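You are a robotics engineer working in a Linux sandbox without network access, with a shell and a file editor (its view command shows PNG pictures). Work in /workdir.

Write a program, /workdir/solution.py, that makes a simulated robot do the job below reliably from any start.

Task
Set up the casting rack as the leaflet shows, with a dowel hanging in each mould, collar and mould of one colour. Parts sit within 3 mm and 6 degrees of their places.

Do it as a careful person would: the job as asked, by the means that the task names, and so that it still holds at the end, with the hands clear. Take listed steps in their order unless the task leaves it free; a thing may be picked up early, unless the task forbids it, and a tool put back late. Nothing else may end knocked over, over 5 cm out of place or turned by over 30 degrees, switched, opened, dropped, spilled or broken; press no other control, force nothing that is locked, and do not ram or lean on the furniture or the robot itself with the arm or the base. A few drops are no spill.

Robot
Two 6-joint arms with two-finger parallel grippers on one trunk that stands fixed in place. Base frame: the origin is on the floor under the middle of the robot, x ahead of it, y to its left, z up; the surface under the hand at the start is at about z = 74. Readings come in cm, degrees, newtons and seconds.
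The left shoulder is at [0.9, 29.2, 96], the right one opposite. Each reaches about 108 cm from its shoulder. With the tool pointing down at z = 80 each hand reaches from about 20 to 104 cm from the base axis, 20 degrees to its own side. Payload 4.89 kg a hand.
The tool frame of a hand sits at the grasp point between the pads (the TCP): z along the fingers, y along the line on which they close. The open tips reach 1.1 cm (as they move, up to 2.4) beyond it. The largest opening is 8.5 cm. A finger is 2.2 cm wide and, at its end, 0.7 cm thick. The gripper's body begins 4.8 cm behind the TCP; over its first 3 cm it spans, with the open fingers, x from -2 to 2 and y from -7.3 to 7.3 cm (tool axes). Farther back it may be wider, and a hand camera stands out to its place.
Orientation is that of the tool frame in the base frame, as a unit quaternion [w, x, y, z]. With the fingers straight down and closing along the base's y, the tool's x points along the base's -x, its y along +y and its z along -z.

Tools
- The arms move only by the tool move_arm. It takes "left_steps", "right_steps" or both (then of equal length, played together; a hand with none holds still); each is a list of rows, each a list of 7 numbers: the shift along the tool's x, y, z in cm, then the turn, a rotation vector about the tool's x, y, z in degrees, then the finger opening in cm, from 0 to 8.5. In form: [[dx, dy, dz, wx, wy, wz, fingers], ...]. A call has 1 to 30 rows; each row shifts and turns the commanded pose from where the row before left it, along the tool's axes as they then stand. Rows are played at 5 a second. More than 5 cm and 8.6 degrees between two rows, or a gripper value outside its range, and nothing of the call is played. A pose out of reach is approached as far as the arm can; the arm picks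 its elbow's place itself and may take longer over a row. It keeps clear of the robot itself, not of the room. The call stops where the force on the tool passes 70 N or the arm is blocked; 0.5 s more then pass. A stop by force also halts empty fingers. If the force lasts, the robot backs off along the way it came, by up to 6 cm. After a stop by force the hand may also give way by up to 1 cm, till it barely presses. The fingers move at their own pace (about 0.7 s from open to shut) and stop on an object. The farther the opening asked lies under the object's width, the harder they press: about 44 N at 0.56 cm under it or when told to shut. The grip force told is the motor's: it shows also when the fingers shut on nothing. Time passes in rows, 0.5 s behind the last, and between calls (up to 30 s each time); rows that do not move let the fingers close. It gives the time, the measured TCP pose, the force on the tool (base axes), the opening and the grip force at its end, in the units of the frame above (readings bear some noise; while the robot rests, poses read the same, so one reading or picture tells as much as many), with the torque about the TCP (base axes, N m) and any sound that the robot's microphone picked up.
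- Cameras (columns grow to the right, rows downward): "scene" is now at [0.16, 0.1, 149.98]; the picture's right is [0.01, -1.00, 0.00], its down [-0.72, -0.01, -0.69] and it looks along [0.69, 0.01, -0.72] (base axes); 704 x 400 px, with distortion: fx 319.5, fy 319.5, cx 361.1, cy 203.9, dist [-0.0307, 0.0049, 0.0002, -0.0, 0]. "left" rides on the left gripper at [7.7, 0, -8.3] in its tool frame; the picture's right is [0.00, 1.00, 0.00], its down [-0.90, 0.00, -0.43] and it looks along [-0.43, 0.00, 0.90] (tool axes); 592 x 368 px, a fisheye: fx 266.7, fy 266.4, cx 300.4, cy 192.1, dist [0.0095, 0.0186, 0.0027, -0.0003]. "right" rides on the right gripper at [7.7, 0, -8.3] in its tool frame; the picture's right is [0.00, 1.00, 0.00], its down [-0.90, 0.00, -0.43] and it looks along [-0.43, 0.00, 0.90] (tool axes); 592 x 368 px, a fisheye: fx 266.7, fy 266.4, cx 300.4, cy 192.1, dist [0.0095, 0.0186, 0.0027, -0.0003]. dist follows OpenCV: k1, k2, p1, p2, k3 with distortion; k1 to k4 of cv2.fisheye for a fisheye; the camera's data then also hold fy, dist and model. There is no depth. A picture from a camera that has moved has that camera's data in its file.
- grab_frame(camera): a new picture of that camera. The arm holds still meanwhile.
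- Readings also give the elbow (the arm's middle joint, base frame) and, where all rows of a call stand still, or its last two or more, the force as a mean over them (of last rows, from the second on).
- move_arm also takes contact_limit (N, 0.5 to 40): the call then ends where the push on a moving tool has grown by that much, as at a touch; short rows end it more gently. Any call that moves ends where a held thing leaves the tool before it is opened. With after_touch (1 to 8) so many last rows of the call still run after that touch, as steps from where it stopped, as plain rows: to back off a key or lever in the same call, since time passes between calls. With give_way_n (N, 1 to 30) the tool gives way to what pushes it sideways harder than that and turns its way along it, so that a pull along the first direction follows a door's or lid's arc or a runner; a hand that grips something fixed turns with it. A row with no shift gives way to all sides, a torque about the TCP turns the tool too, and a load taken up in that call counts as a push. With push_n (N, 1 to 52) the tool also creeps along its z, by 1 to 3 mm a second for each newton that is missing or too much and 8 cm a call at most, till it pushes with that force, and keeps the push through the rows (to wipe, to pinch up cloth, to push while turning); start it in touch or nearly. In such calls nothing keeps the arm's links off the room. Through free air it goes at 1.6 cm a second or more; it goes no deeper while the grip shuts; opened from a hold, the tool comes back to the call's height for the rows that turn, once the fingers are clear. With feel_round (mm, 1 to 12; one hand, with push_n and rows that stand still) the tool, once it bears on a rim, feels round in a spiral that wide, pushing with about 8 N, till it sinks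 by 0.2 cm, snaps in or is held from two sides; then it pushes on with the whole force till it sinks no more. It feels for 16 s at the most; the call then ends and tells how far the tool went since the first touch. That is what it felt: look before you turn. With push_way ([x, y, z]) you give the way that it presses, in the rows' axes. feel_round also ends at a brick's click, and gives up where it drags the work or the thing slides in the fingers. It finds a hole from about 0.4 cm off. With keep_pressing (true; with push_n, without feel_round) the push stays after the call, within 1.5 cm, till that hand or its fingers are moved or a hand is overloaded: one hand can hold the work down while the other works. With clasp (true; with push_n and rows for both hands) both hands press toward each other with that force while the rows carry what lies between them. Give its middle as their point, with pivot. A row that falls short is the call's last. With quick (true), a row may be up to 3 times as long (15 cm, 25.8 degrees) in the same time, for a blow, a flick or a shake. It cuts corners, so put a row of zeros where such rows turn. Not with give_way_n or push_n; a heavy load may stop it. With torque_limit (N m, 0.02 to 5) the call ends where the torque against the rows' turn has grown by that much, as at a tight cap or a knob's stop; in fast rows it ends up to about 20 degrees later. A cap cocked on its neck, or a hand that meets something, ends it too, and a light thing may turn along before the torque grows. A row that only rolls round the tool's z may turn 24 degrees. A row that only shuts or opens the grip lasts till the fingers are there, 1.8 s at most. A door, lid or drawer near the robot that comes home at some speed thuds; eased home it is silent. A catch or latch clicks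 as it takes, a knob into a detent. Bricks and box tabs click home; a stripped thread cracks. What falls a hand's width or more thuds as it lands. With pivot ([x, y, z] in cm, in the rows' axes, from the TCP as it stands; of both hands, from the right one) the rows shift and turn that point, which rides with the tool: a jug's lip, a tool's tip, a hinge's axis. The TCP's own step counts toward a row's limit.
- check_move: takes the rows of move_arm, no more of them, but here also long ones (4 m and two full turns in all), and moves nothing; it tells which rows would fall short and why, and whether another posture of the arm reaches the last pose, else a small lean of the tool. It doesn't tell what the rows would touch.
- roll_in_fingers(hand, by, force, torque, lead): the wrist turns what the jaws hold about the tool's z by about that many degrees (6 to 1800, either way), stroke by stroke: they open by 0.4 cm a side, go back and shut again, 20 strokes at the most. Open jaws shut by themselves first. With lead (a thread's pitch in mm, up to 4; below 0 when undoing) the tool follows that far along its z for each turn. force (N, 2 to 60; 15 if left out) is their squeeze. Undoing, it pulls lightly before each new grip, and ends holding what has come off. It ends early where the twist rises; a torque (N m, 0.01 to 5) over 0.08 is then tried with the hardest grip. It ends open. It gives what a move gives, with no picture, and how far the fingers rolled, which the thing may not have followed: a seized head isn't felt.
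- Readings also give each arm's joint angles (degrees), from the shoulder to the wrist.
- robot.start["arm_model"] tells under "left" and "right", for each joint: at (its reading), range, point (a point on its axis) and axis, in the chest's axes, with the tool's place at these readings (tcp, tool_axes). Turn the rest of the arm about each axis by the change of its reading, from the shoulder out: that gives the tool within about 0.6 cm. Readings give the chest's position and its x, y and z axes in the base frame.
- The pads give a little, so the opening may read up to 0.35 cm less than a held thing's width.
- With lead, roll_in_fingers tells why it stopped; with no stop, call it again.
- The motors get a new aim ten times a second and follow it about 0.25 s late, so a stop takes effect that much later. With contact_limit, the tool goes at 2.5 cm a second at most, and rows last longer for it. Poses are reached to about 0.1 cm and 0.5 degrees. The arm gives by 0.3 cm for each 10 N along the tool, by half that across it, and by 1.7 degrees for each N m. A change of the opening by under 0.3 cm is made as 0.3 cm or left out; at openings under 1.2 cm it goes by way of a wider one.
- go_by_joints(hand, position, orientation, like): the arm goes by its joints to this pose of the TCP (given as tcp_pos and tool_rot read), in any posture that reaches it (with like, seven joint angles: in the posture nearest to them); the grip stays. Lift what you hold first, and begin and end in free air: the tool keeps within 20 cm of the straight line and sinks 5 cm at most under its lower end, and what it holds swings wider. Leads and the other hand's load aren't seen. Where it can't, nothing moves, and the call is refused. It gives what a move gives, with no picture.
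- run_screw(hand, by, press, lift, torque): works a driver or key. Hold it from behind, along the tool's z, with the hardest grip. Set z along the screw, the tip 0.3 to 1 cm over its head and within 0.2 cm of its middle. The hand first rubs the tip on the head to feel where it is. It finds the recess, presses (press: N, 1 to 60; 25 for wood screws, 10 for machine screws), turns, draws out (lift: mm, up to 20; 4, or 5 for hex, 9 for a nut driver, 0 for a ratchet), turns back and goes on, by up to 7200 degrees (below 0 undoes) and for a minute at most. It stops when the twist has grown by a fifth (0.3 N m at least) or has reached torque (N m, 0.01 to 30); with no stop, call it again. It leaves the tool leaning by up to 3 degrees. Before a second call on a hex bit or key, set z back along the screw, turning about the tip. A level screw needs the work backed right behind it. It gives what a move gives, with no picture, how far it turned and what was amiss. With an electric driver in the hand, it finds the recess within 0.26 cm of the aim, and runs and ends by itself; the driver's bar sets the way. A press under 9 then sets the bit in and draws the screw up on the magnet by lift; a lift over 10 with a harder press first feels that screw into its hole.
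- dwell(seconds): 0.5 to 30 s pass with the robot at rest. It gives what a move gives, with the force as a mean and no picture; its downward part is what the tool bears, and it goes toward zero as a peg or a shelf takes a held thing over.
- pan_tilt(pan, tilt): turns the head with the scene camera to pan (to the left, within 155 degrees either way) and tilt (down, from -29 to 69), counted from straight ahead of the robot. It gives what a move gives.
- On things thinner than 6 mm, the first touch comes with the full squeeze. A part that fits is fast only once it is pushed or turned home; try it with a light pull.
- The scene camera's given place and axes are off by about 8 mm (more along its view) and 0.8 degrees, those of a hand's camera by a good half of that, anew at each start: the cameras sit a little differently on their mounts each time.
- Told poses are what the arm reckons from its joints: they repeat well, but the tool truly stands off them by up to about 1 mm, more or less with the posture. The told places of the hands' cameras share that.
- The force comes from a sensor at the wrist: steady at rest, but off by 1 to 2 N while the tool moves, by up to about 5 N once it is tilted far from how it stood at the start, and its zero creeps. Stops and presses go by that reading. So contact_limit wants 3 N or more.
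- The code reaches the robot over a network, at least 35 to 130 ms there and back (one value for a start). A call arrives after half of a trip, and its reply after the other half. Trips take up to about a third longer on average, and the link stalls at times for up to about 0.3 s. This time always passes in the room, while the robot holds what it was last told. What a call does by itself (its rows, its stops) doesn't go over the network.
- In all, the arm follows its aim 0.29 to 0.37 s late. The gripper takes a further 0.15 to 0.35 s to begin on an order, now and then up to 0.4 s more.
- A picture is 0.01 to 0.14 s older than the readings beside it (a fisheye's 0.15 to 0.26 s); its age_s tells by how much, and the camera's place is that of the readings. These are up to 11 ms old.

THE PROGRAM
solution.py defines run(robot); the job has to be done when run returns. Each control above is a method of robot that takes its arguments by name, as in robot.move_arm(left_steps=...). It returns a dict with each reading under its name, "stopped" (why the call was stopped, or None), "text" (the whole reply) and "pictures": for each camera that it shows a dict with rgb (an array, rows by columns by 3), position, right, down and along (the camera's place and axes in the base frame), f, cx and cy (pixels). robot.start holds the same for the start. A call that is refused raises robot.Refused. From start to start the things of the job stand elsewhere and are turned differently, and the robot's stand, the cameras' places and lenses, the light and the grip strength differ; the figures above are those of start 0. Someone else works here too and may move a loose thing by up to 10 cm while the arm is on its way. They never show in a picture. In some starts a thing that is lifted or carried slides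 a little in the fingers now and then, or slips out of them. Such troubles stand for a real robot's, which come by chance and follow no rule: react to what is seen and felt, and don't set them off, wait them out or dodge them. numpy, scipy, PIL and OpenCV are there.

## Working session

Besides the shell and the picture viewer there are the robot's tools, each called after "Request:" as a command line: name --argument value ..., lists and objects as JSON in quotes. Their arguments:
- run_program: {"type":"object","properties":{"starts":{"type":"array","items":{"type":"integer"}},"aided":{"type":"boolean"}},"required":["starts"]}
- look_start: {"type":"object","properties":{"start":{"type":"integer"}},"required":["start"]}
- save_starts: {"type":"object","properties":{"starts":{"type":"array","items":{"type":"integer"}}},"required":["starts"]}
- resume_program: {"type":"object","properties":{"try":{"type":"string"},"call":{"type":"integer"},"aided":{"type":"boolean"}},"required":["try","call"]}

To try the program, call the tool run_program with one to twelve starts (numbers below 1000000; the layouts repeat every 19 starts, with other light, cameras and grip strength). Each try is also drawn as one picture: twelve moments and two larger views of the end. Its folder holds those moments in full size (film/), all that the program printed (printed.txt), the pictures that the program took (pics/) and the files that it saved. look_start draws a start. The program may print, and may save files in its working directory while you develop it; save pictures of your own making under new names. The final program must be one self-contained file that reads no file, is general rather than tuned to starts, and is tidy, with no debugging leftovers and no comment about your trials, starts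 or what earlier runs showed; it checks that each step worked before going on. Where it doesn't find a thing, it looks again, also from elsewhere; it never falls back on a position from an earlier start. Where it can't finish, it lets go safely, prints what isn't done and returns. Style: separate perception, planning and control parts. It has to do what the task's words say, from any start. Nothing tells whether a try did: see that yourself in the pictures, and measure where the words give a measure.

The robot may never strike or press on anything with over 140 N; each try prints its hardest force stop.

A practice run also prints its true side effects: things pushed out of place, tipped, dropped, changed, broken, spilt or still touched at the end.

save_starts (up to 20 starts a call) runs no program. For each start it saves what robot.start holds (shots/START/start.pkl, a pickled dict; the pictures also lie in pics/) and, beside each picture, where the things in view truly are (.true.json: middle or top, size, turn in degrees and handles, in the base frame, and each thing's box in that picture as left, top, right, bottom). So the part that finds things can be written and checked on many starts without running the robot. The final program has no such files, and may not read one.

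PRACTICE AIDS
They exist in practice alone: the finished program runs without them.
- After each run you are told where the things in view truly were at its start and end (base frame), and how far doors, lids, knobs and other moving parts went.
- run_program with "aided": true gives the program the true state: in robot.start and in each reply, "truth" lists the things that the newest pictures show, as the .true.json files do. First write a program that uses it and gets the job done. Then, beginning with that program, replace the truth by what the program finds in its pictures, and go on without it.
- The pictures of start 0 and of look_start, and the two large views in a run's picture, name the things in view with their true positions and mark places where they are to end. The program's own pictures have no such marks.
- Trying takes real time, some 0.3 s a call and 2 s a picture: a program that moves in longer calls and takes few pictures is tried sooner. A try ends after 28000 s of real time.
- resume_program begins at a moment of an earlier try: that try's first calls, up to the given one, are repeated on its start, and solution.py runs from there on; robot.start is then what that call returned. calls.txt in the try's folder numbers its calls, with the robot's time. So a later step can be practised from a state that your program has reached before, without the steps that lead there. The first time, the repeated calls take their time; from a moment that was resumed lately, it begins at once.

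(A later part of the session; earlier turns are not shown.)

```bash
cd /workdir; cat src/35_scene.py src/50_control.py
```

```text
# ---------------------------------------------------------------------------
# Perception: what is where
# ---------------------------------------------------------------------------

AREA = (30, -70), (120, 75)
LEANING = np.array([1.0, 1.0, 0, 2.0, 2.0, 0])
SURE = 0.8
FREE = np.array([1.0, 1.0, 1.0, 8.0, 8.0, 8.0])


def usual_rests(shape):
    """The ways in which a part is laid out for the job."""
    if shape is BAR:
        return [resting(BAR, STANDING, lift) for lift in (BAR_REST_TOP, 0)] + [resting(BAR, about(EX, 24))]
    return [resting(shape, STANDING, DOWEL_STAND_FLOOR if shape is DOWEL else 0)]


def fallen_rests(shape):
    """The ways in which a part may come to lie, on the table or on the base."""
    attitudes = {BAR: [ON_EDGE], DOWEL: [ON_SIDE], JACKET: [ON_SIDE], UPRIGHT: [ON_SIDE, ON_EDGE]}.get(
        shape, [ON_SIDE, ON_HEAD])
    return ([resting(shape, attitude) for attitude in attitudes]
            + [resting(shape, attitude, BASE_TOP) for attitude in attitudes + [STANDING]])


def yaws_to_try(shape, rest):
    """The turns about the vertical that make a resting shape look different."""
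    if not shape.period and abs(rest.R[2, 2]) > 0.99:
        return np.zeros(1)
    return np.arange(0, 180 if rest.tilt < 1 else 360, 3 if shape is BAR else 12)


def merit(found):
    return (found.edges + 0.5 * found.paint) * convincing(found)


class Scene:
    """The base, the parts that are accounted for, and what has to be kept clear of."""

    def __init__(self, base):
        self.base = base
        self.parts = []
        self.fixtures = []
        self.table = None
        self.clutter = None

    def bodies(self, *left_out):
        return [body for body in [self.base] + self.parts + self.fixtures if body not in left_out]

    def loose(self, shape, colour):
        return [part for part in self.parts if (part.shape, part.colour, part.seat) == (shape, colour, None)]

    def missing(self):
        """The kinds of part of which some aren't accounted for, with their number."""
        counts = [(shape, colour, count - sum((part.shape, part.colour) == (shape, colour) for part in self.parts))
                  for shape, colour, count in KIT]
        return [entry for entry in counts if entry[2] > 0]

    def on_table(self, places, margin=0.0):
        pose, half = self.table
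        return (np.abs((places[..., :2] - pose.p[:2]) @ pose.R[:2, :2]) < half - margin).all(-1)

    def chart_room(self, chart):
        """Finds the table and the leaflet, and fences off the wall behind and the neighbour's table."""
        self.table, leaflet = find_table(chart), find_leaflet(chart, self.base)
        if not self.table or not leaflet:
            return False
        pose, (depth, width) = self.table
        wall = plain("wall", Box((depth + 0.5, -width - 30, 0), (depth + 10, width + 30, 80)))
        neighbour = plain("next table", Box((-depth, -width - 40, -5), (depth, -width - 5, 10)))
        self.fixtures = [leaflet, Body(wall, pose), Body(neighbour, pose)]
        return True

    def chart_clutter(self, chart):
        self.clutter = Clutter(chart, self.on_table(chart.cells), self.bodies())

    def move_rack(self, pose):
        """Notes a new pose of the base; what sits in it goes along."""
        shift = pose * self.base.pose.inverse()
        for body in [self.base] + [part for part in self.parts if part.seat]:
            body.pose = shift * body.pose

    def forget(self, part):
        self.parts.remove(part)
        if part.seat:
            part.seat.part = None

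    def search(self, chart):
        """Looks for the parts that aren't accounted for, first as they are laid out, then as they may have fallen."""
        for shape, colour, count in self.missing():
            guesses = self.guesses(chart, shape, colour, count, usual_rests(shape), shape is BAR)
            if sum(score > 1.2 for score, _ in guesses) < count:
                guesses += [(0.95 * score, body) for score, body in
                            self.guesses(chart, shape, colour, count, fallen_rests(shape), True) if self.borne(body)]
            for score, body in sorted(guesses, key=lambda guess: -guess[0]):
                apart = all(np.linalg.norm(body.middle - part.middle) > 2 for part in self.parts if part.shape is shape)
                if score and count and apart:
                    self.parts.append(body)
                    count -= 1

    def guesses(self, chart, shape, colour, count, rests, free):
        """Bodies fitted at the likeliest spots of a chart, each with its merit."""
        others, found = self.bodies(), []
        allowed = self.on_table(chart.cells, -1.0)
        for rest in rests:
            yaws = yaws_to_try(shape, rest)
            turns = [0] if len(yaws) == 1 else (-3, -1.5, 0, 1.5, 3) if shape is BAR else np.arange(-16, 17, 4)
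            if shape is UPRIGHT and rest.tilt < 1:
                turns = np.arange(-90, 90, 10)
            for pose in chart.spots(shape, colour, rest, yaws, allowed, count + 1 + (count > 1)):
                body = Body(shape, pose, colour)
                views = best_views(body, chart.views, others, 4 if free else 3)
                body = scan(body, [turned(body, angle) for angle in turns], shift_grid(EX, EY, 1.2, 0.2), views, others)
                if free:
                    body = fit(body, views, others, FREE, COARSE)
                else:
                    body = fit(body, views, others, LEANING if shape is DOWEL else ON_TABLE)
                if self.has_room(body):
                    found.append((merit(evidence(body, views, others)), body))
        return found

    def has_room(self, body):
        """Whether a body could be there: over the table, and neither in a fixture nor floating high."""
        skin = body.skin
        clear = all(fixture.distance(skin).min() > -0.8 for fixture in self.fixtures)
        return clear and -0.5 < skin[:, 2].min() - TABLE_Z < PIN_TOP + 1

    def borne(self, body):
        """Whether a body has something under it to rest on."""
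        skin = body.skin
        return min([skin[:, 2].min() - TABLE_Z] + [other.distance(skin).min() for other in self.bodies()]
                   + ([self.clutter.distance(skin).min()] if self.clutter else [])) < 0.5

    def sighting(self, body, view, reach=1.0):
        """The body as this view shows it, if it is within reach of where it was believed to be; else None."""
        others = self.bodies(body)
        spread = LEANING if body.shape is DOWEL and body.standing else ON_TABLE
        seen = fit(body, [view], others, spread)
        found = evidence(seen, [view], others)
        if found.edges < SURE and reach:
            turns = np.arange(-2, 3) * 6 / body.shape.radius if body.shape.period or not body.standing else [0]
            shifted = scan(body, [turned(body, angle) for angle in turns], shift_grid(EX, EY, reach, 0.1),
                           [view], others, 0.1)
            shifted = fit(shifted, [view], others, spread)
            better = evidence(shifted, [view], others)
            if better.edges > found.edges + 0.05:
                seen, found = shifted, better
        return seen if convincing(found) and (reach or found.edges > SURE - 0.05 and found.count > 40) else None

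    def gone(self, views):
        """The loose parts whose place these views show bare."""
        absent = []
        for part in self.parts:
            near = [view for view in views if np.linalg.norm(part.middle - view.pose.p) < 36]
            if near and not part.seat:
                painted, others = part.pose.to_world(part.shape.painted), self.bodies(part)
                found = np.concatenate([view.materials(painted, others) for view in near])
                bare = (found == MATERIALS.index("table")).sum()
                if bare > max(3, 0.4 * (found != MATERIALS.index("unseen")).sum()):
                    if not any(self.sighting(part, view) for view in near):
                        absent.append(part)
        return absent

    def held(self, part, view, grip):
        """The part as this view shows it between the fingers, where it was last held by this grip; else None.

        One view tells distance poorly, so the part is taken to be as far away as before unless it has clearly slid.
        """
        others = self.bodies(part)
        expected = part.at(view.tool * grip.inverse())
        pads = view.tool * Pose((0, 0, fingertip(view.opening) - PAD_DEPTH))
        ray = pads.to_local(view.pose.p)
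        sight_line = pads * Pose(R=about(EY, np.degrees(np.arctan2(-ray[0], -ray[2]))))
        seen = fit(expected, [view], others, (0.2, 0.15, 0, 1.0, 3.0, 1.0), COARSE, sight_line)
        found = evidence(seen, [view], others)
        slide = np.linalg.norm((seen.pose * expected.pose.inverse() * pads).p - pads.p)
        if found.edges > SURE - 0.08 and slide < 0.15:
            return seen
        span = 60 / part.shape.radius + 6
        swings = [pads * Pose(R=about(EY, angle)) * pads.inverse() * expected.pose
                  for angle in np.linspace(-span, span, 25)]
        scanned = scan(expected, swings, shift_grid(pads.R[:, 0], pads.R[:, 2], 1.5, 0.1), [view], others, 0.1)
        slid = [fit(body, [view], others, (0.4, 0.15, 0.4, 1.0, 4.0, 1.0), FINE, pads) for body in (seen, scanned)]
        scores = [found.edges + 0.03 * (slide < 0.15)] + [evidence(body, [view], others).edges for body in slid]
        return ([seen] + slid)[np.argmax(scores)] if max(scores) > 0.5 else None
# ---------------------------------------------------------------------------
# Control: one arm
# ---------------------------------------------------------------------------

MOST_ROWS = 30
TOUCH = 5.0
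GENTLE_ROW, GUARDED_ROW = 0.12, 0.5
SQUEEZE = 0.7
SETTLING = 0.3


class Setback(Exception):
    """A step didn't go as planned; the job looks again and goes on."""


class Slip(Setback):
    """The held part has left the fingers."""


class Arm:
    """Moves one hand and takes its pictures. aim is the pose that the hand was last told to take."""

    def __init__(self, robot, hand):
        self.robot, self.hand = robot, hand
        self.camera = Camera()
        self.note(robot.start)
        self.aim, self.asked = self.pose, min(self.opening, WIDEST)
        self.load_width = None

    def note(self, reply):
        w, x, y, z = reply[self.hand + "_tool_rot"]
        self.pose = Pose(reply[self.hand + "_tcp_pos"], Rotation.from_quat([x, y, z, w]).as_matrix())
        self.opening = reply[self.hand + "_grip_width"]
        self.force = np.array(reply[self.hand + "_force"])

    def follow(self, poses, touch=None):
        """Plays the poses as rows, with touch ending at a push of that size. Returns whether it went all the way."""
        for first in range(0, len(poses), MOST_ROWS):
            chunk = poses[first:first + MOST_ROWS]
            rows = [a.step_to(b).tolist() + [float(self.asked)] for a, b in zip([self.aim] + chunk, chunk)]
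            reply = self.robot.move_arm(**{self.hand + "_steps": rows}, **({"contact_limit": touch} if touch else {}))
            self.note(reply)
            arrived = not reply["stopped"] and np.linalg.norm(self.pose.p - chunk[-1].p) < 1.0
            if not arrived: log("   stop", self.hand, reply["stopped"], self.force, (self.pose.p - chunk[-1].p).round(2))  # dev
            self.aim = chunk[-1] if arrived else self.pose
            if self.load_width and self.opening < self.load_width - SQUEEZE + 0.12:
                self.load_width = None
                raise Slip("it slipped out of the fingers")
            if not arrived:
                return False
        return True

    def move(self, poses, touch=None):
        if not self.follow(poses, touch):
            raise Setback(f"the {self.hand} arm was stopped on its way")

    def rise(self, height):
        self.follow(straight(self.aim, self.aim.shifted(height * upward(self.aim))))

    def open(self, opening, then=()):
        """Sets the fingers' opening, and then follows these poses."""
        self.load_width, self.asked = None, min(opening, WIDEST)
        self.move([self.aim] * 2 + list(then))

    def close_on(self, width):
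        """Grips a part of this width. Returns whether the fingers hold such a one."""
        self.asked = width - SQUEEZE
        self.follow([self.aim] * 2)
        log("   grip", width, self.opening, self.force)  # dev
        if -0.5 < self.opening - width < 0.3:
            self.load_width = width
        return bool(self.load_width)

    def look(self):
        time.sleep(SETTLING)
        picture = self.robot.grab_frame(camera=self.hand)["pictures"][self.hand]
        view = View(picture, self.camera, self.opening)
        self.aim = view.tool
        return view
```

```bash
cd /workdir; cat src/40_planning.py
```

```text
# ---------------------------------------------------------------------------
# Planning: the arm and the room it needs
# ---------------------------------------------------------------------------

SIDES = {"left": 1, "right": -1}
SHOULDER = np.array([6.0, 42.0, 96.0])
ARM_SPAN, ARM_OFFSET, KNUCKLE, WRIST_TO_TCP = 81.7, 13.4, 10.0, 24.2
JOINT_RADIUS, FOREARM_RADIUS, FLANGE_RADIUS = 6.3, 4.8, 4.2
ROLL_LIMIT, LEAN_LIMIT, TILT_LIMIT = 165.0, 55.0, 56.0
POINTING_DOWN = np.diag([-1.0, 1.0, -1.0])
ROW_SHIFT, ROW_TURN = 3.0, 7.0
TRAVEL_HEIGHT = 13.5

PALM_POINTS = np.vstack([solid.surface(1.6) for solid in (
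    Box((6.3, -1.8, -12.0), (9.8, 1.8, -8.3)), Box((-5.7, -1.6, -12.0), (-3.2, 1.6, -8.5)),
    Box((-1.9, -1.5, -4.9), (1.9, 1.5, -4.8)), Rod(3.7, -12.0, -9.5))])


def tool_attitude(yaw=0.0, pitch=0.0, roll=0.0):
    """The tool's axes: at zero it points down with the camera toward the robot; pitch swings the fingers ahead."""
    return about(EZ, yaw) @ about(EY, -pitch) @ about(EX, roll) @ POINTING_DOWN


def tool_pose(x, y, height, yaw=0.0, pitch=0.0):
    return Pose((x, y, TABLE_Z + height), tool_attitude(yaw, pitch))


def hand_points(opening):
    """Points on the fingers, and points on the rest of the hand, in the tool frame."""
    solids = finger_solids(opening)
    fingers = np.vstack([solid.surface(0.8) for solid in solids[0::4] + solids[1::4]])
    links = np.vstack([solid.surface(1.7) for solid in solids[2::4] + solids[3::4]])
    return fingers, np.vstack([links, PALM_POINTS])


def carried(points, tools):
    """Points of the tool frame for each of several tool poses."""
    return np.array([tool.to_world(points) for tool in tools])


class Postures:
    """How an arm stands for each of several tool poses."""

    def __init__(self, hand, tools):
        side, axes = SIDES[hand], np.array([tool.R for tool in tools])
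        x, y, z = axes.transpose(2, 0, 1)
        wrist = np.array([tool.p for tool in tools]) - WRIST_TO_TCP * z
        shoulder = SHOULDER * (1, side, 1)
        flat = (wrist - shoulder)[:, :2]
        heading = np.arctan2(flat[:, 1], flat[:, 0]) + side * np.arcsin(ARM_OFFSET / np.hypot(*flat.T).clip(20))
        across = np.stack([-np.sin(heading), np.cos(heading), 0 * heading], 1)
        link = unit(np.cross(z, across))
        knuckle = wrist - KNUCKLE * link
        forearm_end = knuckle + side * ARM_OFFSET * across
        span = np.linalg.norm(forearm_end - shoulder, axis=1)
        elbow = (forearm_end + shoulder) / 2 + np.sqrt((ARM_SPAN ** 2 - span ** 2).clip(0))[:, None] / 2 * EZ
        self.slack = ARM_SPAN - span
        self.roll = np.degrees(np.arctan2((link * y).sum(1), -(link * x).sum(1)))
        self.unwound_yaw = np.degrees(heading) - self.roll
        lean = np.degrees(np.arcsin((across * z).sum(1)))
        self.possible = ((self.slack > 0.8) & (span > 25) & (np.abs(self.roll) < ROLL_LIMIT)
                         & (np.abs(lean) < LEAN_LIMIT) & (-z[:, 2] > np.cos(np.radians(TILT_LIMIT + 8))))
        forearm = unit(elbow - forearm_end)
        self.balls = np.stack([wrist, knuckle, (knuckle + forearm_end) / 2, forearm_end, forearm_end + 8 * forearm,
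                               forearm_end + 16 * forearm, wrist + 6 * z, wrist + 10 * z], 1)
        self.radii = np.repeat([JOINT_RADIUS, FOREARM_RADIUS, FLANGE_RADIUS], [4, 2, 2])


def gaps(points, bodies, reach=3.0):
    """Each point's distance from the nearest of the bodies, as far as reach."""
    flat = points.reshape(-1, 3)
    nearest = np.full(len(flat), reach)
    low, high = flat.min(0), flat.max(0)
    for body in bodies:
        skin = body.skin
        near_low, near_high = skin.min(0) - reach - 0.2, skin.max(0) + reach + 0.2
        if (near_low < high).all() and (near_high > low).all():
            near = ((flat > near_low) & (flat < near_high)).all(1)
            nearest[near] = np.minimum(nearest[near], body.distance(flat[near]))
    return nearest.reshape(points.shape[:-1])


def arm_room(postures, bodies):
    """For each posture the least distance of the wrist and forearm from the table and the bodies."""
    nearest = np.minimum(gaps(postures.balls, bodies, 12.0), postures.balls[..., 2] - TABLE_Z)
    return (nearest - postures.radii).min(1)


def crowding(room, needed, ample):
    """A cost that is nil with ample room, grows as it dwindles, and is infinite below what is needed."""
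    return np.where(room < needed, np.inf, (1 - (room - needed) / (ample - needed)).clip(0) ** 2)


def upward(tool):
    """The way in which the hand leaves a part: as steeply as the pads allow."""
    return unit(EZ - tool.R[2, 1] * tool.R[:, 1])


# ---------------------------------------------------------------------------
# Planning: grips
# ---------------------------------------------------------------------------

# The ways to hold each part: the jaws' turn about its axis, its width there, and how low on it the pads may reach.
Hold = namedtuple("Hold", "turn width floor")
HOLDS = {
    LEVEL: [Hold(0, 2.8, 0.8)],
    JACKET: [Hold(0, 4.95, 1.4)],
    MOULD: [Hold(0, 4.8, 3.7)],
    UPRIGHT: [Hold(0, 3.6, 7.0), Hold(90, 1.8, 7.0)],
    BAR: [Hold(0, 3.0, 0.2)],
    DOWEL: [Hold(0, 1.78, 9.45)],
}
APPROACH_MARGINS = 2.0, 1.1
RELEASE_MARGIN = 0.9
PAD_OVER_TABLE = 0.15

# grip is the tool's pose in the part's frame; the part is set down turned by twist about its own axis, and is
# let go shortfall above its place where the pads reach too low on it to go all the way.
Transfer = namedtuple("Transfer", "cost hand part width opening grip twist shortfall")


def pad_corners(width):
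    tip = fingertip(width)
    return np.array([(i * PAD_WIDTH / 2, j * (width / 2 + 0.8), tip) for i in (-1, 1) for j in (-1, 1)])


def basic_grip(shape, hold, pitch, offset):
    """The tool's pose in a part's frame with the pads on its axis, as low as the hold allows."""
    c, s = np.cos(np.radians(pitch)), abs(np.sin(np.radians(pitch)))
    if abs(pitch) <= TILT_LIMIT:
        height = hold.floor + PAD_DEPTH * c + PAD_WIDTH / 2 * s
    else:
        height = {MOULD: 4.0, DOWEL: 10.0}.get(shape, shape.middle[2])
    pads = Pose((offset, 0, height), tool_attitude(hold.turn, pitch))
    return pads * Pose((0, 0, PAD_DEPTH - fingertip(hold.width)))


def twists(shape, pose):
    """The turns about its own axis that leave a part looking the same; for a lying one, those with level jaws."""
    if shape.period:
        return np.arange(0, 360, shape.period)
    level = np.degrees(np.arctan2(pose.R[2, 1], pose.R[2, 0]))
    return level + np.array([0, 180]) if abs(pose.R[2, 2]) < 0.98 else np.arange(0, 360, 15) - pose.yaw


def off_the_table(pose, grip, hold):
    """The grip, drawn back as far as is needed to keep the fingertips over the table."""
    tool = pose * grip
    lack = TABLE_Z + PAD_OVER_TABLE - tool.to_world(pad_corners(hold.width + APPROACH_MARGINS[1]))[:, 2].min()
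    if lack <= 0:
        return grip
    sideways = np.hypot(*pose.R[:2, 2]) * (pose.R[:, 2] @ tool.R[:, 2] < -0.5)
    return pose.inverse() * tool.shifted(lack * (upward(tool) / upward(tool)[2] - 0.6 * sideways * pose.R[:, 2]))


class Planner:
    """Chooses hands, grips and paths for a scene."""

    def __init__(self, scene):
        self.scene = scene

    def hand_costs(self, body, tools, opening, others, supports):
        """How tight it is for the hand at each of these poses round a body; the fingers may skim its supports."""
        fingers, rest = [carried(points, tools) for points in hand_points(opening)]
        lifts = np.array([2.0 * upward(tool) for tool in tools])[:, None]
        fingers, rest = np.hstack([fingers, fingers[:, ::3] + lifts]), np.hstack([rest, rest[:, ::3] + lifts])
        rest_room = np.minimum(gaps(rest, others + supports), rest[..., 2] - TABLE_Z).min(1)
        clutter_room = self.scene.clutter.distance(np.hstack([fingers, rest])).min(1)
        return (3 * crowding(gaps(fingers, others).min(1), 0.2, 1.2) + 3 * crowding(rest_room, 0.6, 2.5)
                + crowding(gaps(rest, [body]).min(1), 0.3, 1.0)
                + np.where(gaps(fingers, supports).min(1) < 0.0, np.inf, 0)
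                + 4 * (1 - clutter_room).clip(0, 2) ** 2)

    def arm_costs(self, hand, tools):
        """How hard it is for an arm to be at each of these poses and to rise from there, and its wrist's roll."""
        postures = Postures(hand, tools)
        raised = Postures(hand, [tool.shifted(TRAVEL_HEIGHT * EZ) for tool in tools])
        room = arm_room(postures, self.scene.bodies())
        costs = (3 * crowding(np.minimum(postures.slack, raised.slack), 0.8, 5.0) + 3 * crowding(room, 1.0, 4.0)
                 + (postures.roll / 180) ** 2)
        return np.where(postures.possible & raised.possible, costs, np.inf), postures.roll

    def stances(self, body, grip, hold, opening, others, supports):
        """The ways to stand round a body with a grip: twist, the grip so twisted, and cost and roll for each hand."""
        options = [(twist, off_the_table(body.pose, Pose.flat(0, 0, 0, twist) * grip, hold))
                   for twist in twists(body.shape, body.pose)]
        options = [(twist, grip) for twist, grip in options
                   if angle_between((body.pose * grip).R[:, 2], -EZ) <= TILT_LIMIT
                   and abs((body.pose * grip).R[2, 1]) < 0.6]
        if not options:
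            return [], {}
        tools = [body.pose * grip for _, grip in options]
        arms = {hand: self.arm_costs(hand, tools) for hand in HANDS}
        costs = np.array([(angle_between(tool.R[:, 2], -EZ) / 30) ** 2 for tool in tools])
        useful = np.flatnonzero(np.isfinite(np.minimum(*[cost for cost, _ in arms.values()])))
        if len(useful):
            costs[useful] += self.hand_costs(body, [tools[k] for k in useful], opening, others, supports)
        return options, {hand: (cost + costs, roll) for hand, (cost, roll) in arms.items()}

    def transfer(self, part, target, supports=(), hands=HANDS):
        """The best way to bring a part to a target pose with one grip, or None."""
        scene, placed = self.scene, part.at(target)
        supports = [scene.base] + list(supports)
        others = scene.bodies(part, *supports)
        under = [body for body in supports + others if body.distance(part.skin).min() < 0.3]
        around = scene.bodies(part, *under)
        pitches = sorted(np.arange(-140, 141, 10.0) if part.shape is not BAR else (-20, -10, 0, 10, 20), key=abs)
        offsets = (0, -1.7, 1.7, -3.4, 3.4) if part.shape is BAR else (0,)
        best = None
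        for pitch, hold, offset in itertools.product(pitches, HOLDS[part.shape], offsets):
            handicap = 0.3 * abs(offset) + 0.5 * (pitch < 0)
            if best and best.cost < handicap + 2 * (pitch / 30) ** 2 * (part.standing and placed.standing):
                continue
            grip = basic_grip(part.shape, hold, pitch, offset)
            for extra, margin in enumerate(APPROACH_MARGINS):
                takes, take_costs = self.stances(part, grip, hold, hold.width + margin, around, under)
                if takes and any(np.isfinite(take_costs[hand][0]).any() for hand in hands):
                    break
            else:
                continue
            lowest = min((taken.to_world(pad_corners(hold.width))[:, 2]).min() for _, taken in takes)
            shortfall = max(0.0, hold.floor - lowest) * placed.standing
            raised = placed.at(target.shifted(shortfall * EZ))
            puts, put_costs = self.stances(raised, grip, hold, hold.width + RELEASE_MARGIN, others, supports)
            for hand in hands if puts else ():
                (take, take_roll), (put, put_roll) = take_costs[hand], put_costs[hand]
                costs = take[:, None] + put + np.abs(take_roll[:, None] - put_roll) / 180 + handicap + extra
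                i, j = np.unravel_index(costs.argmin(), costs.shape)
                if costs[i, j] < (best.cost if best else np.inf):
                    best = Transfer(costs[i, j], hand, part, hold.width, hold.width + margin, takes[i][1],
                                    puts[j][0] - takes[i][0], shortfall)
        return best

    # -----------------------------------------------------------------------
    # Paths
    # -----------------------------------------------------------------------

    def viewpoint(self, hand, wish):
        """A pose near the wished one, drawn toward the robot as far as reach and room demand, or None."""
        tools = [wish.shifted(-back * EX) for back in range(0, 30, 2)]
        postures, bodies = Postures(hand, tools), self.scene.bodies()
        room = np.minimum(gaps(carried(np.vstack(hand_points(WIDEST)), tools), bodies).min(1), arm_room(postures, bodies))
        return next(itertools.compress(tools, postures.possible & (postures.slack > 2) & (room > 2)), None)

    def route(self, hand, start, goal, opening, floor=0.0, part=None, grip=None):
        """Tool poses from start to goal as three legs: straight up, across as low as is clear, and straight down.

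        On the way across, nothing of the hand, nor of the part that it holds by this grip, goes below floor.
        """
        points = np.vstack([points[::3] for points in hand_points(opening)]
                           + ([grip.to_local(part.shape.skin)] if part else []))
        bodies = self.scene.bodies(part)
        ends = [waypoint(hand, pose) for pose in (start, goal)]
        best = None
        for detour, vias in enumerate(detours(*ends)):
            level = [end * (1, 1, 0, 1, 1, 1) for end in [ends[0]] + vias + [ends[1]]]
            across = sweep(level)
            cloud = carried(points, across)
            lowest = TABLE_Z + max(floor, 1.5) - cloud[..., 2].min()
            for height in np.arange(max(lowest, start.p[2], goal.p[2]), TABLE_Z + 42, 1.0):
                cost = height + 4 * min(detour, 1) + 0.1 * detour
                if best and cost > best[0]:
                    break
                tools = [tool.shifted(height * EZ) for tool in across]
                postures, raised = Postures(hand, tools), cloud + height * EZ
                if (postures.possible.all() and arm_room(postures, bodies).min() > 1.0
                        and min(gaps(raised, bodies, 1.6).min(), self.scene.clutter.distance(raised).min()) > 1.2):
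                    best = cost, tools
                    break
        if best:
            return [straight(start, best[1][0]), best[1][1:], straight(best[1][-1], goal)]
        return None


def waypoint(hand, pose):
    """A tool pose as place, yaw, pitch and roll, with the yaw wound as the wrist is."""
    yaw, pitch, roll = Rotation.from_matrix(pose.R @ POINTING_DOWN).as_euler("ZYX", degrees=True)
    unwound = Postures(hand, [pose]).unwound_yaw[0]
    return np.r_[pose.p, unwound + wrap(yaw - unwound), -pitch, roll]


def detours(a, b):
    """Lists of waypoints to go by: none, then ever nearer to the robot, where there is room to turn."""
    yield []
    for x in (min(a[0], b[0]) - 6, min(a[0], b[0]) - 14, 55):
        yield [np.r_[x, ((a + b) / 2)[1:]]]
        yield [np.r_[x, a[1:]], np.r_[x, b[1:]]]


def sweep(waypoints):
    """Tool poses through these waypoints, a row apart."""
    rows = [waypoints[0]]
    for a, b in zip(waypoints, waypoints[1:]):
        count = int(np.ceil(max(np.linalg.norm((b - a)[:3]) / ROW_SHIFT, np.abs(b - a)[3:].sum() / ROW_TURN, 1)))
        rows += list(np.linspace(a, b, count + 1)[1:])
    return [Pose(row[:3], tool_attitude(*row[3:])) for row in rows]


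def straight(a, b, shift=ROW_SHIFT):
    """Tool poses from a (left out) to b, no more than this shift apart."""
    step = a.step_to(b)
    count = int(np.ceil(max(np.linalg.norm(step[:3]) / shift, np.linalg.norm(step[3:]) / ROW_TURN) - 1e-6))
    return [a.nudged(step * k / count) for k in range(1, count + 1)]
```

```bash
cd /workdir; cat src/60_job.py; cat dev/hook.py dev/lib.py dev/r.py dev/z.py dev/p.sh dev/ed.py
```

```text
# ---------------------------------------------------------------------------
# Control: the job
# ---------------------------------------------------------------------------

ATTEMPTS = 8
PLACE_TOLERANCE = 0.3
NUDGES = 0.15 * np.array([(0, 0, 0), (0, 0, 0), (1, 0, 0), (-1, 0, 0), (0, 1, 0), (0, -1, 0)])


class GiveUp(Exception):
    """The job can't be finished."""


class Job:
    def __init__(self, robot):
        self.arms = {hand: Arm(robot, hand) for hand in HANDS}
        self.scene = self.planner = None
        self.steps = []

    def do(self):
        self.survey()
        for seats in self.steps:
            self.fill(seats)
        self.withdraw()

    # -- Getting about -------------------------------------------------------

    def fly(self, arm, goal):
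        """Moves an empty hand directly between poses high over the table."""
        while not Postures(arm.hand, [goal]).slack[0] > 2:
            goal = goal.shifted(-EX)
        arm.move(sweep([waypoint(arm.hand, arm.aim), waypoint(arm.hand, goal)]))

    def way(self, arm, goal, opening, start=None, part=None, grip=None):
        """The rows to a goal, with a pause at each corner. A held part stops where its way across ends."""
        start = start or arm.aim
        legs = self.planner.route(arm.hand, start, goal, opening, 0.0 if part else TRAVEL_HEIGHT, part, grip)
        if not legs:
            raise Setback("there is no clear way")
        return [pose for leg in legs[:2 if part else 3] if leg for pose in leg + [leg[-1]] * (1 + (len(leg) > 1))]

    def travel(self, arm, goal):
        arm.move(self.way(arm, goal, arm.opening))

    def park(self, arm):
        goal = tool_pose(52, 48 * SIDES[arm.hand], 30)
        if np.linalg.norm(arm.aim.p - goal.p) > 3:
            self.travel(arm, goal) if self.planner else self.fly(arm, goal)

    def call(self, hand):
        """The arm of this hand, with the other one out of its way."""
        self.park(self.arms[HANDS[hand == HANDS[0]]])
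        return self.arms[hand]

    def withdraw(self):
        for arm in self.arms.values():
            self.park(arm)

    # -- Looking -------------------------------------------------------------

    def survey(self):
        """Finds the base, calibrates the cameras on it, and finds everything else."""
        views, base = [], None
        for x, y, height in ((58, 32, 34), (52, 18, 38), (62, 42, 38)):
            for hand, arm in self.arms.items():
                self.fly(arm, tool_pose(x, y * SIDES[hand], height))
                views.append(arm.look())
            base = find_base(Chart(views, *AREA))
            if base:
                break
        else:
            raise GiveUp("the base wasn't found")
        x, y, _ = base.pose.p
        for hand, side in SIDES.items():
            arm = self.call(hand)
            for dx, dy, height, yaw in ((-8, 33 * side, 22, 0), (12, 33 * side, 24, 0), (-2, 8 * side + 5, 18, 80),
                                        (-3, 8 * side, 23, 0), (-2, 8 * side - 5, 18, -80)):
                self.fly(arm, tool_pose(x + dx, y + dy, height, yaw))
                views.append(arm.look())
        base = calibrate(base, [arm.camera for arm in self.arms.values()], views)
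        labels, clarity = read_labels(base, views)
        chart = Chart(views, *AREA)
        scene = Scene(base)
        if not convincing(evidence(base, views, ())) or clarity < 0.4 or not scene.chart_room(chart):
            raise GiveUp("the base and its surroundings weren't made out")
        scene.search(chart)
        scene.chart_clutter(chart)
        self.scene, self.planner, self.steps = scene, Planner(scene), rack_seats(labels)
        log("survey", base.pose.p.round(2), round(base.pose.yaw, 2), labels, [str(Body(a, None, c)) for a, c, _ in scene.missing()])  # dev

    def look_around(self, point, spread):
        """Pictures of a point's surroundings from three sides."""
        hand = HANDS[int(point[1] < 0)]
        views = []
        for dx, dy, height, yaw in ((-4, spread, 20, -35), (-6 - spread / 2, 0, 22, 0), (-4, -spread, 20, 35)):
            goal = self.planner.viewpoint(hand, tool_pose(point[0] + dx, point[1] + dy, height, yaw))
            if goal:
                arm = self.call(hand)
                self.travel(arm, goal)
                views.append(arm.look())
        return views

    def find_missing(self, point):
        """Looks for the parts that aren't accounted for, first round a point and then over the whole table."""
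        table, (_, half_width) = self.scene.table
        stops = [(point, 9)] + [(table.to_world((x, y * half_width, 0)), 13) for x in (-8, 12) for y in (-0.6, 0, 0.6)]
        for place, spread in stops:
            if not self.scene.missing():
                break
            views = self.look_around(place, spread)
            if views:
                for part in self.scene.gone(views):
                    self.scene.forget(part)
                self.scene.search(Chart(views, *AREA))
        log("  find", [(str(p), p.middle.round(1), round(p.pose.tilt)) for p in self.scene.parts[-1:]], [str(Body(a, None, c)) for a, c, _ in self.scene.missing()])  # dev

    def confirm(self, arm, part, reach):
        """Looks at a part that is to be picked up, and at its neighbours."""
        view = arm.look()
        seen = self.scene.sighting(part, view, reach)
        absent = [other for other in self.scene.gone([view]) if other is not part] + [part] * (not seen)
        for other in absent:
            self.scene.forget(other)
        if absent:
            raise Setback(f"the {absent[-1]} isn't where it was")
        shift = np.linalg.norm(seen.middle - part.middle)
        log("   seen", (seen.middle - part.middle).round(2), ev(seen, view, self.scene.bodies(part)))  # dev
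        part.pose = seen.pose
        if shift > 0.7:
            raise Setback(f"the {part} has shifted")
        return view

    def sight_rack(self, view, seat):
        """Notes where this view shows the base and what is to carry a seat's part."""
        base = self.scene.sighting(self.scene.base, view, 0.5)
        log("   rack", base and (base.pose.p - self.scene.base.pose.p).round(2), base and round(base.pose.yaw - self.scene.base.pose.yaw, 2), ev(base, view, self.scene.bodies(self.scene.base)))  # dev
        if base:
            self.scene.move_rack(base.pose)
        for support in seat.supports:
            seen = self.scene.sighting(support.part, view, 0)
            log("   support", seen and (seen.pose.p - support.part.pose.p).round(2), ev(seen, view, self.scene.bodies(support.part)))  # dev
            if seen:
                support.part.pose = seen.pose

    # -- Handling ------------------------------------------------------------

    def fill(self, seats):
        """Fills the seats of one of the leaflet's steps."""
        for _ in range(ATTEMPTS * len(seats)):
            empty = [seat for seat in seats if not seat.part]
            if not empty:
                return
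            arm = None
            try:
                seat, transfer = self.choose(empty)
                arm = self.call(transfer.hand)
                log(seat, arm.hand, round(transfer.cost, 1), transfer.width, waypoint(arm.hand, transfer.part.pose * transfer.grip).round(0))  # dev
                grip = self.take(arm, transfer)
                self.put(arm, transfer, grip, seat)
                self.leave(arm, transfer.part, seat)
            except Setback as setback:
                print(f"Looking again: {setback}.")
                if arm:
                    self.recover(arm, transfer.part, setback)
        raise GiveUp("too many attempts failed")

    def choose(self, seats):
        """The seat and the transfer to go on with: the hardest seat first, with the part that suits it best."""
        shape = seats[0].shape
        if not any(self.scene.loose(seat.shape, seat.colour) for seat in seats):
            self.find_missing(self.scene.base.middle)
        for seat in seats[::-1] if shape in (JACKET, UPRIGHT) else seats:
            target, supports = seat.target(self.scene.base), [support.part for support in seat.supports]
            transfers = [self.planner.transfer(part, target, supports) for part in self.scene.loose(shape, seat.colour)]
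            if any(transfers):
                return seat, min(filter(None, transfers), key=lambda transfer: transfer.cost)
        raise GiveUp(f"no {seats[0]} was found in reach")

    def take(self, arm, transfer):
        """Closes the fingers on a part. Returns the tool's pose in the part's frame."""
        part = transfer.part
        tool = part.pose * transfer.grip
        tips = tool.to_world(pad_corners(transfer.width))[:, 2].min()
        over = part.skin[:, 2].max() + 1.5 - tips
        hover = tool.shifted(max(TABLE_Z + TRAVEL_HEIGHT - tips, over) * upward(tool))
        arm.open(transfer.opening, self.way(arm, hover, transfer.opening))
        self.confirm(arm, part, 1.2)
        tool = part.pose * transfer.grip
        above, near = [tool.shifted(height * upward(tool)) for height in (over, 0.4)]
        arm.move(straight(arm.aim, above, 1.0) + straight(above, near, GUARDED_ROW) + straight(near, tool, GENTLE_ROW),
                 TOUCH)
        self.confirm(arm, part, 0.6)
        tool = Pose((part.pose * transfer.grip).p, arm.aim.R)
        if np.linalg.norm(tool.p - arm.aim.p) > 0.1:
            arm.follow(straight(arm.aim, tool, GENTLE_ROW), TOUCH)
        if not arm.close_on(transfer.width):
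            self.scene.forget(part)
            raise Setback(f"the {part} wasn't gripped")
        grip = part.pose.inverse() * arm.aim
        return grip * Pose((0, grip.to_local(transfer.grip.p)[1], 0))

    def put(self, arm, transfer, grip, seat):
        """Carries the held part to its seat and lowers it in by sight and touch."""
        part = transfer.part
        target = seat.target(self.scene.base) * Pose.flat(0, 0, 0, transfer.twist)
        drawn = arm.aim.shifted((3.6 if part.shape is DOWEL and part.standing else 1.0) * upward(arm.aim))
        hover = (target * grip).shifted((seat.depth + 1.5) * EZ)
        arm.move(straight(arm.aim, drawn, 0.6) + self.way(arm, hover, arm.opening, drawn, part, grip))
        for nudge in NUDGES:
            grip, goal = self.line_up(arm, part, grip, seat, nudge)
            if self.lower(arm, goal, seat.depth, transfer.shortfall):
                part.pose = goal * grip.inverse()
                return
            arm.move(straight(arm.aim, goal.shifted((seat.depth + 0.6) * EZ), GUARDED_ROW))
        raise Setback(f"the {part} didn't go in")

    def line_up(self, arm, part, grip, seat, nudge):
        """Brings the held part just over its seat. Returns the grip as seen, and the tool's pose at the seat."""
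        for _ in range(4):
            view = arm.look()
            seen = self.scene.held(part, view, grip)
            if not seen:
                raise Setback(f"the {part} doesn't show between the fingers")
            log("   held", grip.inverse().step_to(view.tool.inverse() * seen.pose).round(2), ev(seen, view, self.scene.bodies(part)))  # dev
            part.pose, grip = seen.pose, seen.pose.inverse() * view.tool
            self.sight_rack(view, seat)
            target = aligned(part.shape, seat.target(self.scene.base), part.pose).shifted(nudge)
            over = target.shifted((seat.depth + 0.45) * EZ)
            errors = over.to_world(part.shape.skin) - part.skin
            log("   error", np.abs(errors).max(0).round(2))  # dev
            if np.abs(errors[:, :2]).max() < 0.2 and np.abs(errors[:, 2]).max() < 0.4:
                break
            arm.move(straight(arm.aim, over * grip, 1.0), TOUCH)
        return grip, target * grip

    def lower(self, arm, goal, depth, shortfall):
        """Lowers the held part until it bears. Returns whether it went all the way."""
        poses = [goal.shifted((depth + 0.4) * EZ)] * 2
        for end, row in ((depth - 0.4, GENTLE_ROW), (min(0.4, depth - 0.4), GUARDED_ROW), (-0.4, GENTLE_ROW)):
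            poses += straight(poses[-1], goal.shifted(max(end, shortfall - 0.4) * EZ), row)
        arm.follow(straight(arm.aim, poses[0], GUARDED_ROW) + poses[1:], TOUCH)
        gap = arm.pose.p[2] - goal.p[2]
        log("   lowered", round(gap, 2), arm.force)  # dev
        return gap < 0.35 + shortfall

    def leave(self, arm, part, seat):
        """Lets go of a part, and checks that it sits in its seat."""
        tips = arm.aim.to_world(pad_corners(arm.opening))[:, 2].min()
        clear = arm.aim.shifted((part.skin[:, 2].max() + 2.5 - tips) * EZ)
        arm.open(arm.load_width + RELEASE_MARGIN, straight(arm.aim, clear, 1.0))
        view = arm.look()
        self.sight_rack(view, seat)
        seen = self.scene.sighting(part, view, 0.5)
        off = seen and np.linalg.norm((seen.pose.p - (self.scene.base.pose * seat.place).p)[:2])
        log("   verify", seen and (seen.pose.p - seat.target(self.scene.base).p).round(2), off and round(off, 2), ev(seen, view, self.scene.bodies(part)))  # dev
        if not seen or off > 0.45:
            self.scene.forget(part)
            raise Setback(f"the {part} doesn't sit in its place")
        part.pose, part.seat, seat.part = seen.pose, seat, part

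    def recover(self, arm, part, setback):
        """Gets the hand free and clear after a setback, and finds what has gone astray."""
        if arm.load_width:
            raise GiveUp(str(setback))
        if isinstance(setback, Slip):
            self.scene.forget(part)
        arm.open(max(arm.opening + 1.5, 4.0))
        point = arm.aim.p
        arm.rise(max(0.0, TABLE_Z + TRAVEL_HEIGHT + 2.5 - point[2]))
        self.find_missing(point)


def run(robot):
    job = Job(robot)
    try:
        job.do()
    except (GiveUp, Setback) as reason:
        print(f"Stopped: {reason}.")


# ---- development hook ----
import pickle as _pickle, time as _time, traceback as _traceback
_CALLS = []


def log(*a):
    print(f"[{len(_CALLS)}]", *a)


def ev(body, view, others):
    if not body:
        return None
    e = evidence(body, [view], others)
    return f"e{e.edges:.2f} p{e.paint:.2f} n{e.count}"


class _Recorder:
    def __init__(self, robot):
        self._robot, self.start, self.Refused = robot, robot.start, robot.Refused

    def __getattr__(self, name):
        def call(**kw):
            t = _time.time()
            reply = getattr(self._robot, name)(**kw)
            kept = dict(reply, real=_time.time() - t)
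            kept["pictures"] = {c: {k: v for k, v in p.items() if k != "rgb"} for c, p in reply.get("pictures", {}).items()}
            _CALLS.append((name, kw, kept))
            return reply
        return call


_run = run


def run(robot):
    t = _time.time()
    try:
        _run(_Recorder(robot))
    except Exception:
        print(_traceback.format_exc())
    finally:
        _pickle.dump(({k: v for k, v in robot.start.items() if k != "pictures"}, _CALLS), open("calls.pkl", "wb"))
        print("real time", round(_time.time() - t), "cpu", round(_time.process_time()), "calls", len(_CALLS))
import glob,pickle,time,sys,os
_src=''.join(open(f).read()+'\n\n' for f in sorted(glob.glob('/workdir/src/*.py')))
open('/workdir/dev/_all.py','w').write(_src)
import time as _t; _t.sleep=lambda s:None
exec(compile(_src,'/workdir/dev/_all.py','exec'))
PAL=dict(table=(200,120,60),grey=(60,60,60),neutral=(130,130,130),pine=(120,200,240),board=(90,120,150),walnut=(20,40,140),lime=(0,255,0),yellow=(0,230,255),teal=(180,180,0),purple=(160,0,120),pink=(180,100,255),white=(255,255,255),unseen=(0,0,0))
def labimg(v): return np.array([PAL[m] for m in MATERIALS],np.uint8)[v.labels][::-1,::-1]
def overlay(v,bodies,sc=2,around=None,size=150,others=None):
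    im=cv2.resize(np.clip(v.image[...,::-1],0,255).astype(np.uint8),None,fx=sc,fy=sc,interpolation=cv2.INTER_CUBIC)
    for b in bodies:
        p,u,n=v.outline(b,[o for o in (bodies if others is None else others) if o is not b])
        if not len(u): continue
        off,w=v.nearest_edges(u,n,2)
        for a,o,ww in zip(u,off,w): cv2.circle(im,tuple(np.round((a+.5)*sc-.5).astype(int).tolist()),1,(0,255,0) if ww>.3 and abs(o)<1 else (0,0,255),-1)
    if around is not None:
        x,y=(v.project(np.array(around,float))*sc).astype(int); h=int(size*sc/2)
        x=np.clip(x,0,im.shape[1]); y=np.clip(y,0,im.shape[0])
        im=cv2.copyMakeBorder(im,h,h,h,h,0)[y:y+2*h,x:x+2*h]
    return np.ascontiguousarray(im[::-1,::-1])
def tile(ims,cols,path='/workdir/v/a.png'):
    h=max(i.shape[0] for i in ims); w=max(i.shape[1] for i in ims)
    ims=[cv2.copyMakeBorder(np.ascontiguousarray(i),0,h-i.shape[0],0,w-i.shape[1],0) for i in ims]
    while len(ims)%cols: ims.append(ims[0]*0)
    cv2.imwrite(path,np.vstack([np.hstack(ims[i:i+cols]) for i in range(0,len(ims),cols)]))
def log(*a): print(f"[{getattr(sys.modules['lib'],'NCALL',0)}]",*a)
def ev(body, view, others):
    if not body: return None
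    e = evidence(body, [view], others); return f"e{e.edges:.2f} p{e.paint:.2f} n{e.count}"
class End(BaseException): pass
class Replay:
    """feeds a recorded try to the present code, up to call `until`"""
    class Refused(Exception): pass
    def __init__(s,d,until=10**9):
        s.d=d; s.start,s.calls=pickle.load(open(d+'/calls.pkl','rb')); s.n=0; s.until=until
    def picture(s,n):
        r=s.calls[n-1][2]; c=list(r['pictures'])[0]
        fs=sorted([f for f in glob.glob(s.d+'/pics/*.png') if '/000_' not in f],key=lambda f:int(os.path.basename(f).split('_')[0]))
        k=sum(x[0]=='grab_frame' for x in s.calls[:n-1])
        return c,dict(r['pictures'][c],rgb=cv2.imread(fs[k])[...,::-1].copy())
    def _next(s,name):
        if s.n>=min(s.until,len(s.calls)): raise End()
        nm,kw,r=s.calls[s.n]
        if nm!=name: print('replay diverged at',s.n+1,name,nm); raise End()
        s.n+=1; sys.modules['lib'].NCALL=s.n
        if nm=='grab_frame': c,p=s.picture(s.n); r=dict(r,pictures={c:p})
        return r
    def move_arm(s,**kw): return s._next('move_arm')
    def grab_frame(s,**kw): return s._next('grab_frame')
# replay a try up to a call; shows overlays of the evidence() calls made on the listed pictures
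from lib import *
import lib
def replay(d,until,show=(),quiet=True):
    R=Replay(d,until); seen={}
    ev0=lib.evidence; V0=lib.View
    class V(V0):
        def __init__(s,*a): V0.__init__(s,*a); s.n=R.n; views[R.n]=s if (R.n in show or not show) else None
    views={}
    lib.View=V
    def evs(body,vs,others):
        e=ev0(body,vs,others)
        if len(vs)==1 and vs[0].n in show: seen.setdefault(vs[0].n,[]).append((body.at(body.pose),[o.at(o.pose) for o in others],e))
        return e
    lib.evidence=evs
    if quiet: lib.log=lambda *a:None
    job=Job(R)
    try: job.do()
    except (End,GiveUp,Setback) as e: print('end',R.n,repr(e))
    lib.evidence=ev0; lib.View=V0
    return job,views,seen
if __name__=='__main__':
    d=sys.argv[1]; show=[int(x) for x in sys.argv[2:]]
    job,views,seen=replay(d,max(show),show); ims=[]
    for n in show:
        bs={}
        for b,o,e in seen.get(n,[]):
            print(n,b,np.round(e,2),b.pose.p.round(2),round(b.pose.tilt,1)); bs.setdefault((b.shape,b.colour),(b,o))
        v=views[n]; im=overlay(v,[],sc=1.25)
        for b,o in bs.values():
            x=overlay(v,[b],sc=1.25,others=o); m=(x!=overlay(v,[],sc=1.25)).any(-1); im[m]=x[m]
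        ims.append(im)
    tile(ims,2)
from r import *
d=sys.argv[1]; spec=[x.split(':') for x in sys.argv[2:]]; show=[int(x[0]) for x in spec]
job,views,seen=replay(d,max(show),show); ims=[]; ims2=[]
for n,name,size in spec:
    n=int(n); size=float(size); b,o,e=[x for x in seen[n] if name in x[0].shape.name][-1]; v=views[n]
    v.image=255*(v.image.clip(0)/255)**.7
    ims.append(overlay(v,[],sc=360/size,around=b.middle,size=size)); ims2.append(overlay(v,[b],sc=360/size,around=b.middle,size=size,others=o))
tile(ims+ims2,len(ims))
#!/bin/bash
cut -c1-220 $1/printed.txt | sed 's/stopped in row/row/; s/(.* hand): the force.*//; s/  */ /g' | cut -c1-130
def sub(f,*pairs):
    f='/workdir/src/'+f; s=open(f).read()
    for a,b in zip(pairs[::2],pairs[1::2]):
        assert a in s,(f,a)
        s=s.replace(a,b)
    open(f,'w').write(s)
def between(f,a,b,new):
    f='/workdir/src/'+f; s=open(f).read(); i=s.index(a); j=s.index(b,i) if b else len(s)
    open(f,'w').write(s[:i]+new+s[j:])
```

```bash
cd /workdir; bash dev/p.sh runs/008_start0 | tail -75; cat dev/t3.py
```

```text
[185] stop left row 11 
[185] lowered 1.17 [-0.1 0.1 1.4]
[187] held [-0.03 0.38 0.01 2.69 0.1 -0.05] e0.82 p0.98 n48
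[187] rack [-0.01 0.02 0. ] -0.02 e0.97 p0.98 n186
[187] error [0.39 0.06 0.23]
[189] held [ 0.14 0.32 -0.05 1.83 -0.87 0.02] e0.75 p0.94 n50
[189] rack [-0.01 -0.02 0. ] -0.0 e0.98 p0.98 n181
[189] error [0.33 0.09 0.15]
[191] held [ 0.04 0.31 -0.21 2.56 -0.49 -0.36] e0.68 p0.94 n51
[191] rack [0.03 0. 0. ] 0.02 e0.98 p0.98 n180
[191] error [0.31 0.12 0.24]
[193] held [-0.05 0.32 -0.46 10.39 -0.33 -0.08] e0.71 p0.98 n45
[193] rack [-0. -0.01 0. ] -0.01 e0.98 p0.98 n181
[193] error [1.91 0.07 0.98]
[195] stop left row 13 
[195] lowered 0.62 [-0.2 0.8 1.8]
[197] held [0.05 0.66 0.27 1.03 0.3 0.26] e0.69 p0.90 n46
[197] rack [-0.02 -0. 0. ] -0.04 e0.98 p0.98 n172
[197] error [0.88 0.17 0.44]
[199] held [ 0.04 -1.84 0.35 -15.23 -0.17 0.81] e0.74 p0.98 n51
[199] rack [0. 0.03 0. ] 0.06 e0.96 p0.98 n176
[199] error [1.99 0.07 0.85]
[201] held [ 0.01 0.78 0.6 5.6 -0.19 -0.32] e0.81 p0.90 n47
[201] rack [-0.01 -0. 0. ] -0.02 e0.98 p0.98 n189
[201] error [0.86 0.02 0.85]
[203] held [ 0.06 0.49 -0.05 3.27 -0.42 -0.1 ] e0.75 p0.90 n47
[203] rack [0. 0.01 0. ] -0.0 e0.98 p0.98 n175
[203] error [0.47 0.13 0.32]
[205] stop left row 9 
[205] lowered 1.54 [0.2 0.1 0.8]
[207] held [-0.09 0.47 -0.1 2.58 1.43 0.59] e0.75 p0.90 n48
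[207] rack [ 0.01 -0.04 0. ] 0.02 e0.98 p0.98 n172
[207] error [0.31 0.37 0.13]
[209] held [-0.01 -0.64 -1.19 -1.57 -0.51 0.09] e0.66 p0.86 n41
[209] rack [-0. 0.02 0. ] -0.0 e0.98 p0.98 n177
[209] error [0.61 0.14 1.2 ]
[211] held [ -0.22 -1.83 1.17 -14.4 1.61 0.05] e0.74 p0.98 n51
[211] rack [0.01 0.01 0. ] -0.02 e0.97 p0.98 n189
[211] error [1.95 0.21 1.53]
[213] held [-0. 0.1 -0.02 0.56 0.23 0.06] e0.81 p0.98 n51
[213] rack [-0.02 0.01 0. ] 0.01 e0.98 p0.98 n186
[213] error [0.17 0.09 0.1 ]
[214] stop left row 13 
[214] lowered 0.64 [-0.6 0.8 0.8]
[216] held [ 0.04 0.24 0.04 1.92 -0.31 0.28] e0.82 p0.98 n50
[216] rack [-0. -0.04 0. ] -0.01 e0.97 p0.98 n188
[216] error [0.38 0.14 0.21]
[218] held [-0.08 0.29 -0.05 1.65 0.61 -0.12] e0.79 p0.98 n51
[218] rack [0. 0.02 0. ] 0.01 e0.98 p0.98 n188
[218] error [0.33 0.12 0.11]
[220] held [-0.15 0.43 -0.07 2.5 1.04 -0.41] e0.73 p0.98 n52
[220] rack [ 0.02 -0.01 0. ] 0.01 e0.97 p0.98 n181
[220] error [0.35 0.15 0.13]
[222] held [-0.12 0.61 0.84 2.66 0.56 -0.78] e0.73 p0.90 n46
[222] rack [-0.03 -0. 0. ] -0.02 e0.98 p0.98 n179
[222] error [0.74 0.13 0.89]
[224] stop left row 7 
[224] lowered 1.86 [-0.3 0.5 1.1]
[226] held [-0.17 0.28 -0.02 0.74 1.31 -0.45] e0.81 p0.90 n56
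[226] rack [0.05 0.01 0. ] 0.01 e0.97 p0.98 n163
[226] error [0.42 0.47 0.17]
[228] held [ 0.09 0.22 -0.4 3.1 -0.61 -0.17] e0.77 p0.94 n49
[228] rack [-0.04 0.01 0. ] 0.01 e0.98 p0.98 n155
[228] error [0.45 0.1 0.54]
[230] held [-0.01 0.4 -0.07 2.43 -0.17 -0.25] e0.74 p0.86 n49
[230] rack [ 0.01 -0.01 0. ] 0.0 e0.98 p0.98 n156
[230] error [0.35 0.03 0.16]
[232] held [ 0.04 0.31 -0.05 1.9 -0.19 -0.12] e0.70 p0.86 n48
[232] rack [-0.01 0.01 0. ] -0.01 e0.97 p0.98 n151
[232] error [0.4 0.04 0.1 ]
[234] stop left row 12 
[234] lowered 1.02 [0.1 0.1 1.2]
Looking again: the upright didn't go in.
Stopped: the upright didn't go in.
real time 784 cpu 33 calls 235
from r import *
import lib
R=Replay(sys.argv[1]); ims=[]; ims2=[]
cams={h:Camera() for h in HANDS}
for n in map(int,sys.argv[2:]):
    c,p=R.picture(n)
    if cams[c].table_rgb is None:
        k=[i+1 for i,x in enumerate(R.calls) if x[0]=='grab_frame' and c in x[2]['pictures']][:3]
        for i in k: View(R.picture(i)[1],cams[c],8.5)
    v=View(p,cams[c],2)
    ims.append(cv2.resize(v.image.clip(0,255).astype(np.uint8)[::-1,::-1,::-1][20:280,200:390],None,fx=1.3,fy=1.3)); ims2.append(cv2.resize(labimg(v)[20:280,200:390],None,fx=1.3,fy=1.3,interpolation=0))
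tile(ims+ims2,len(ims))
```

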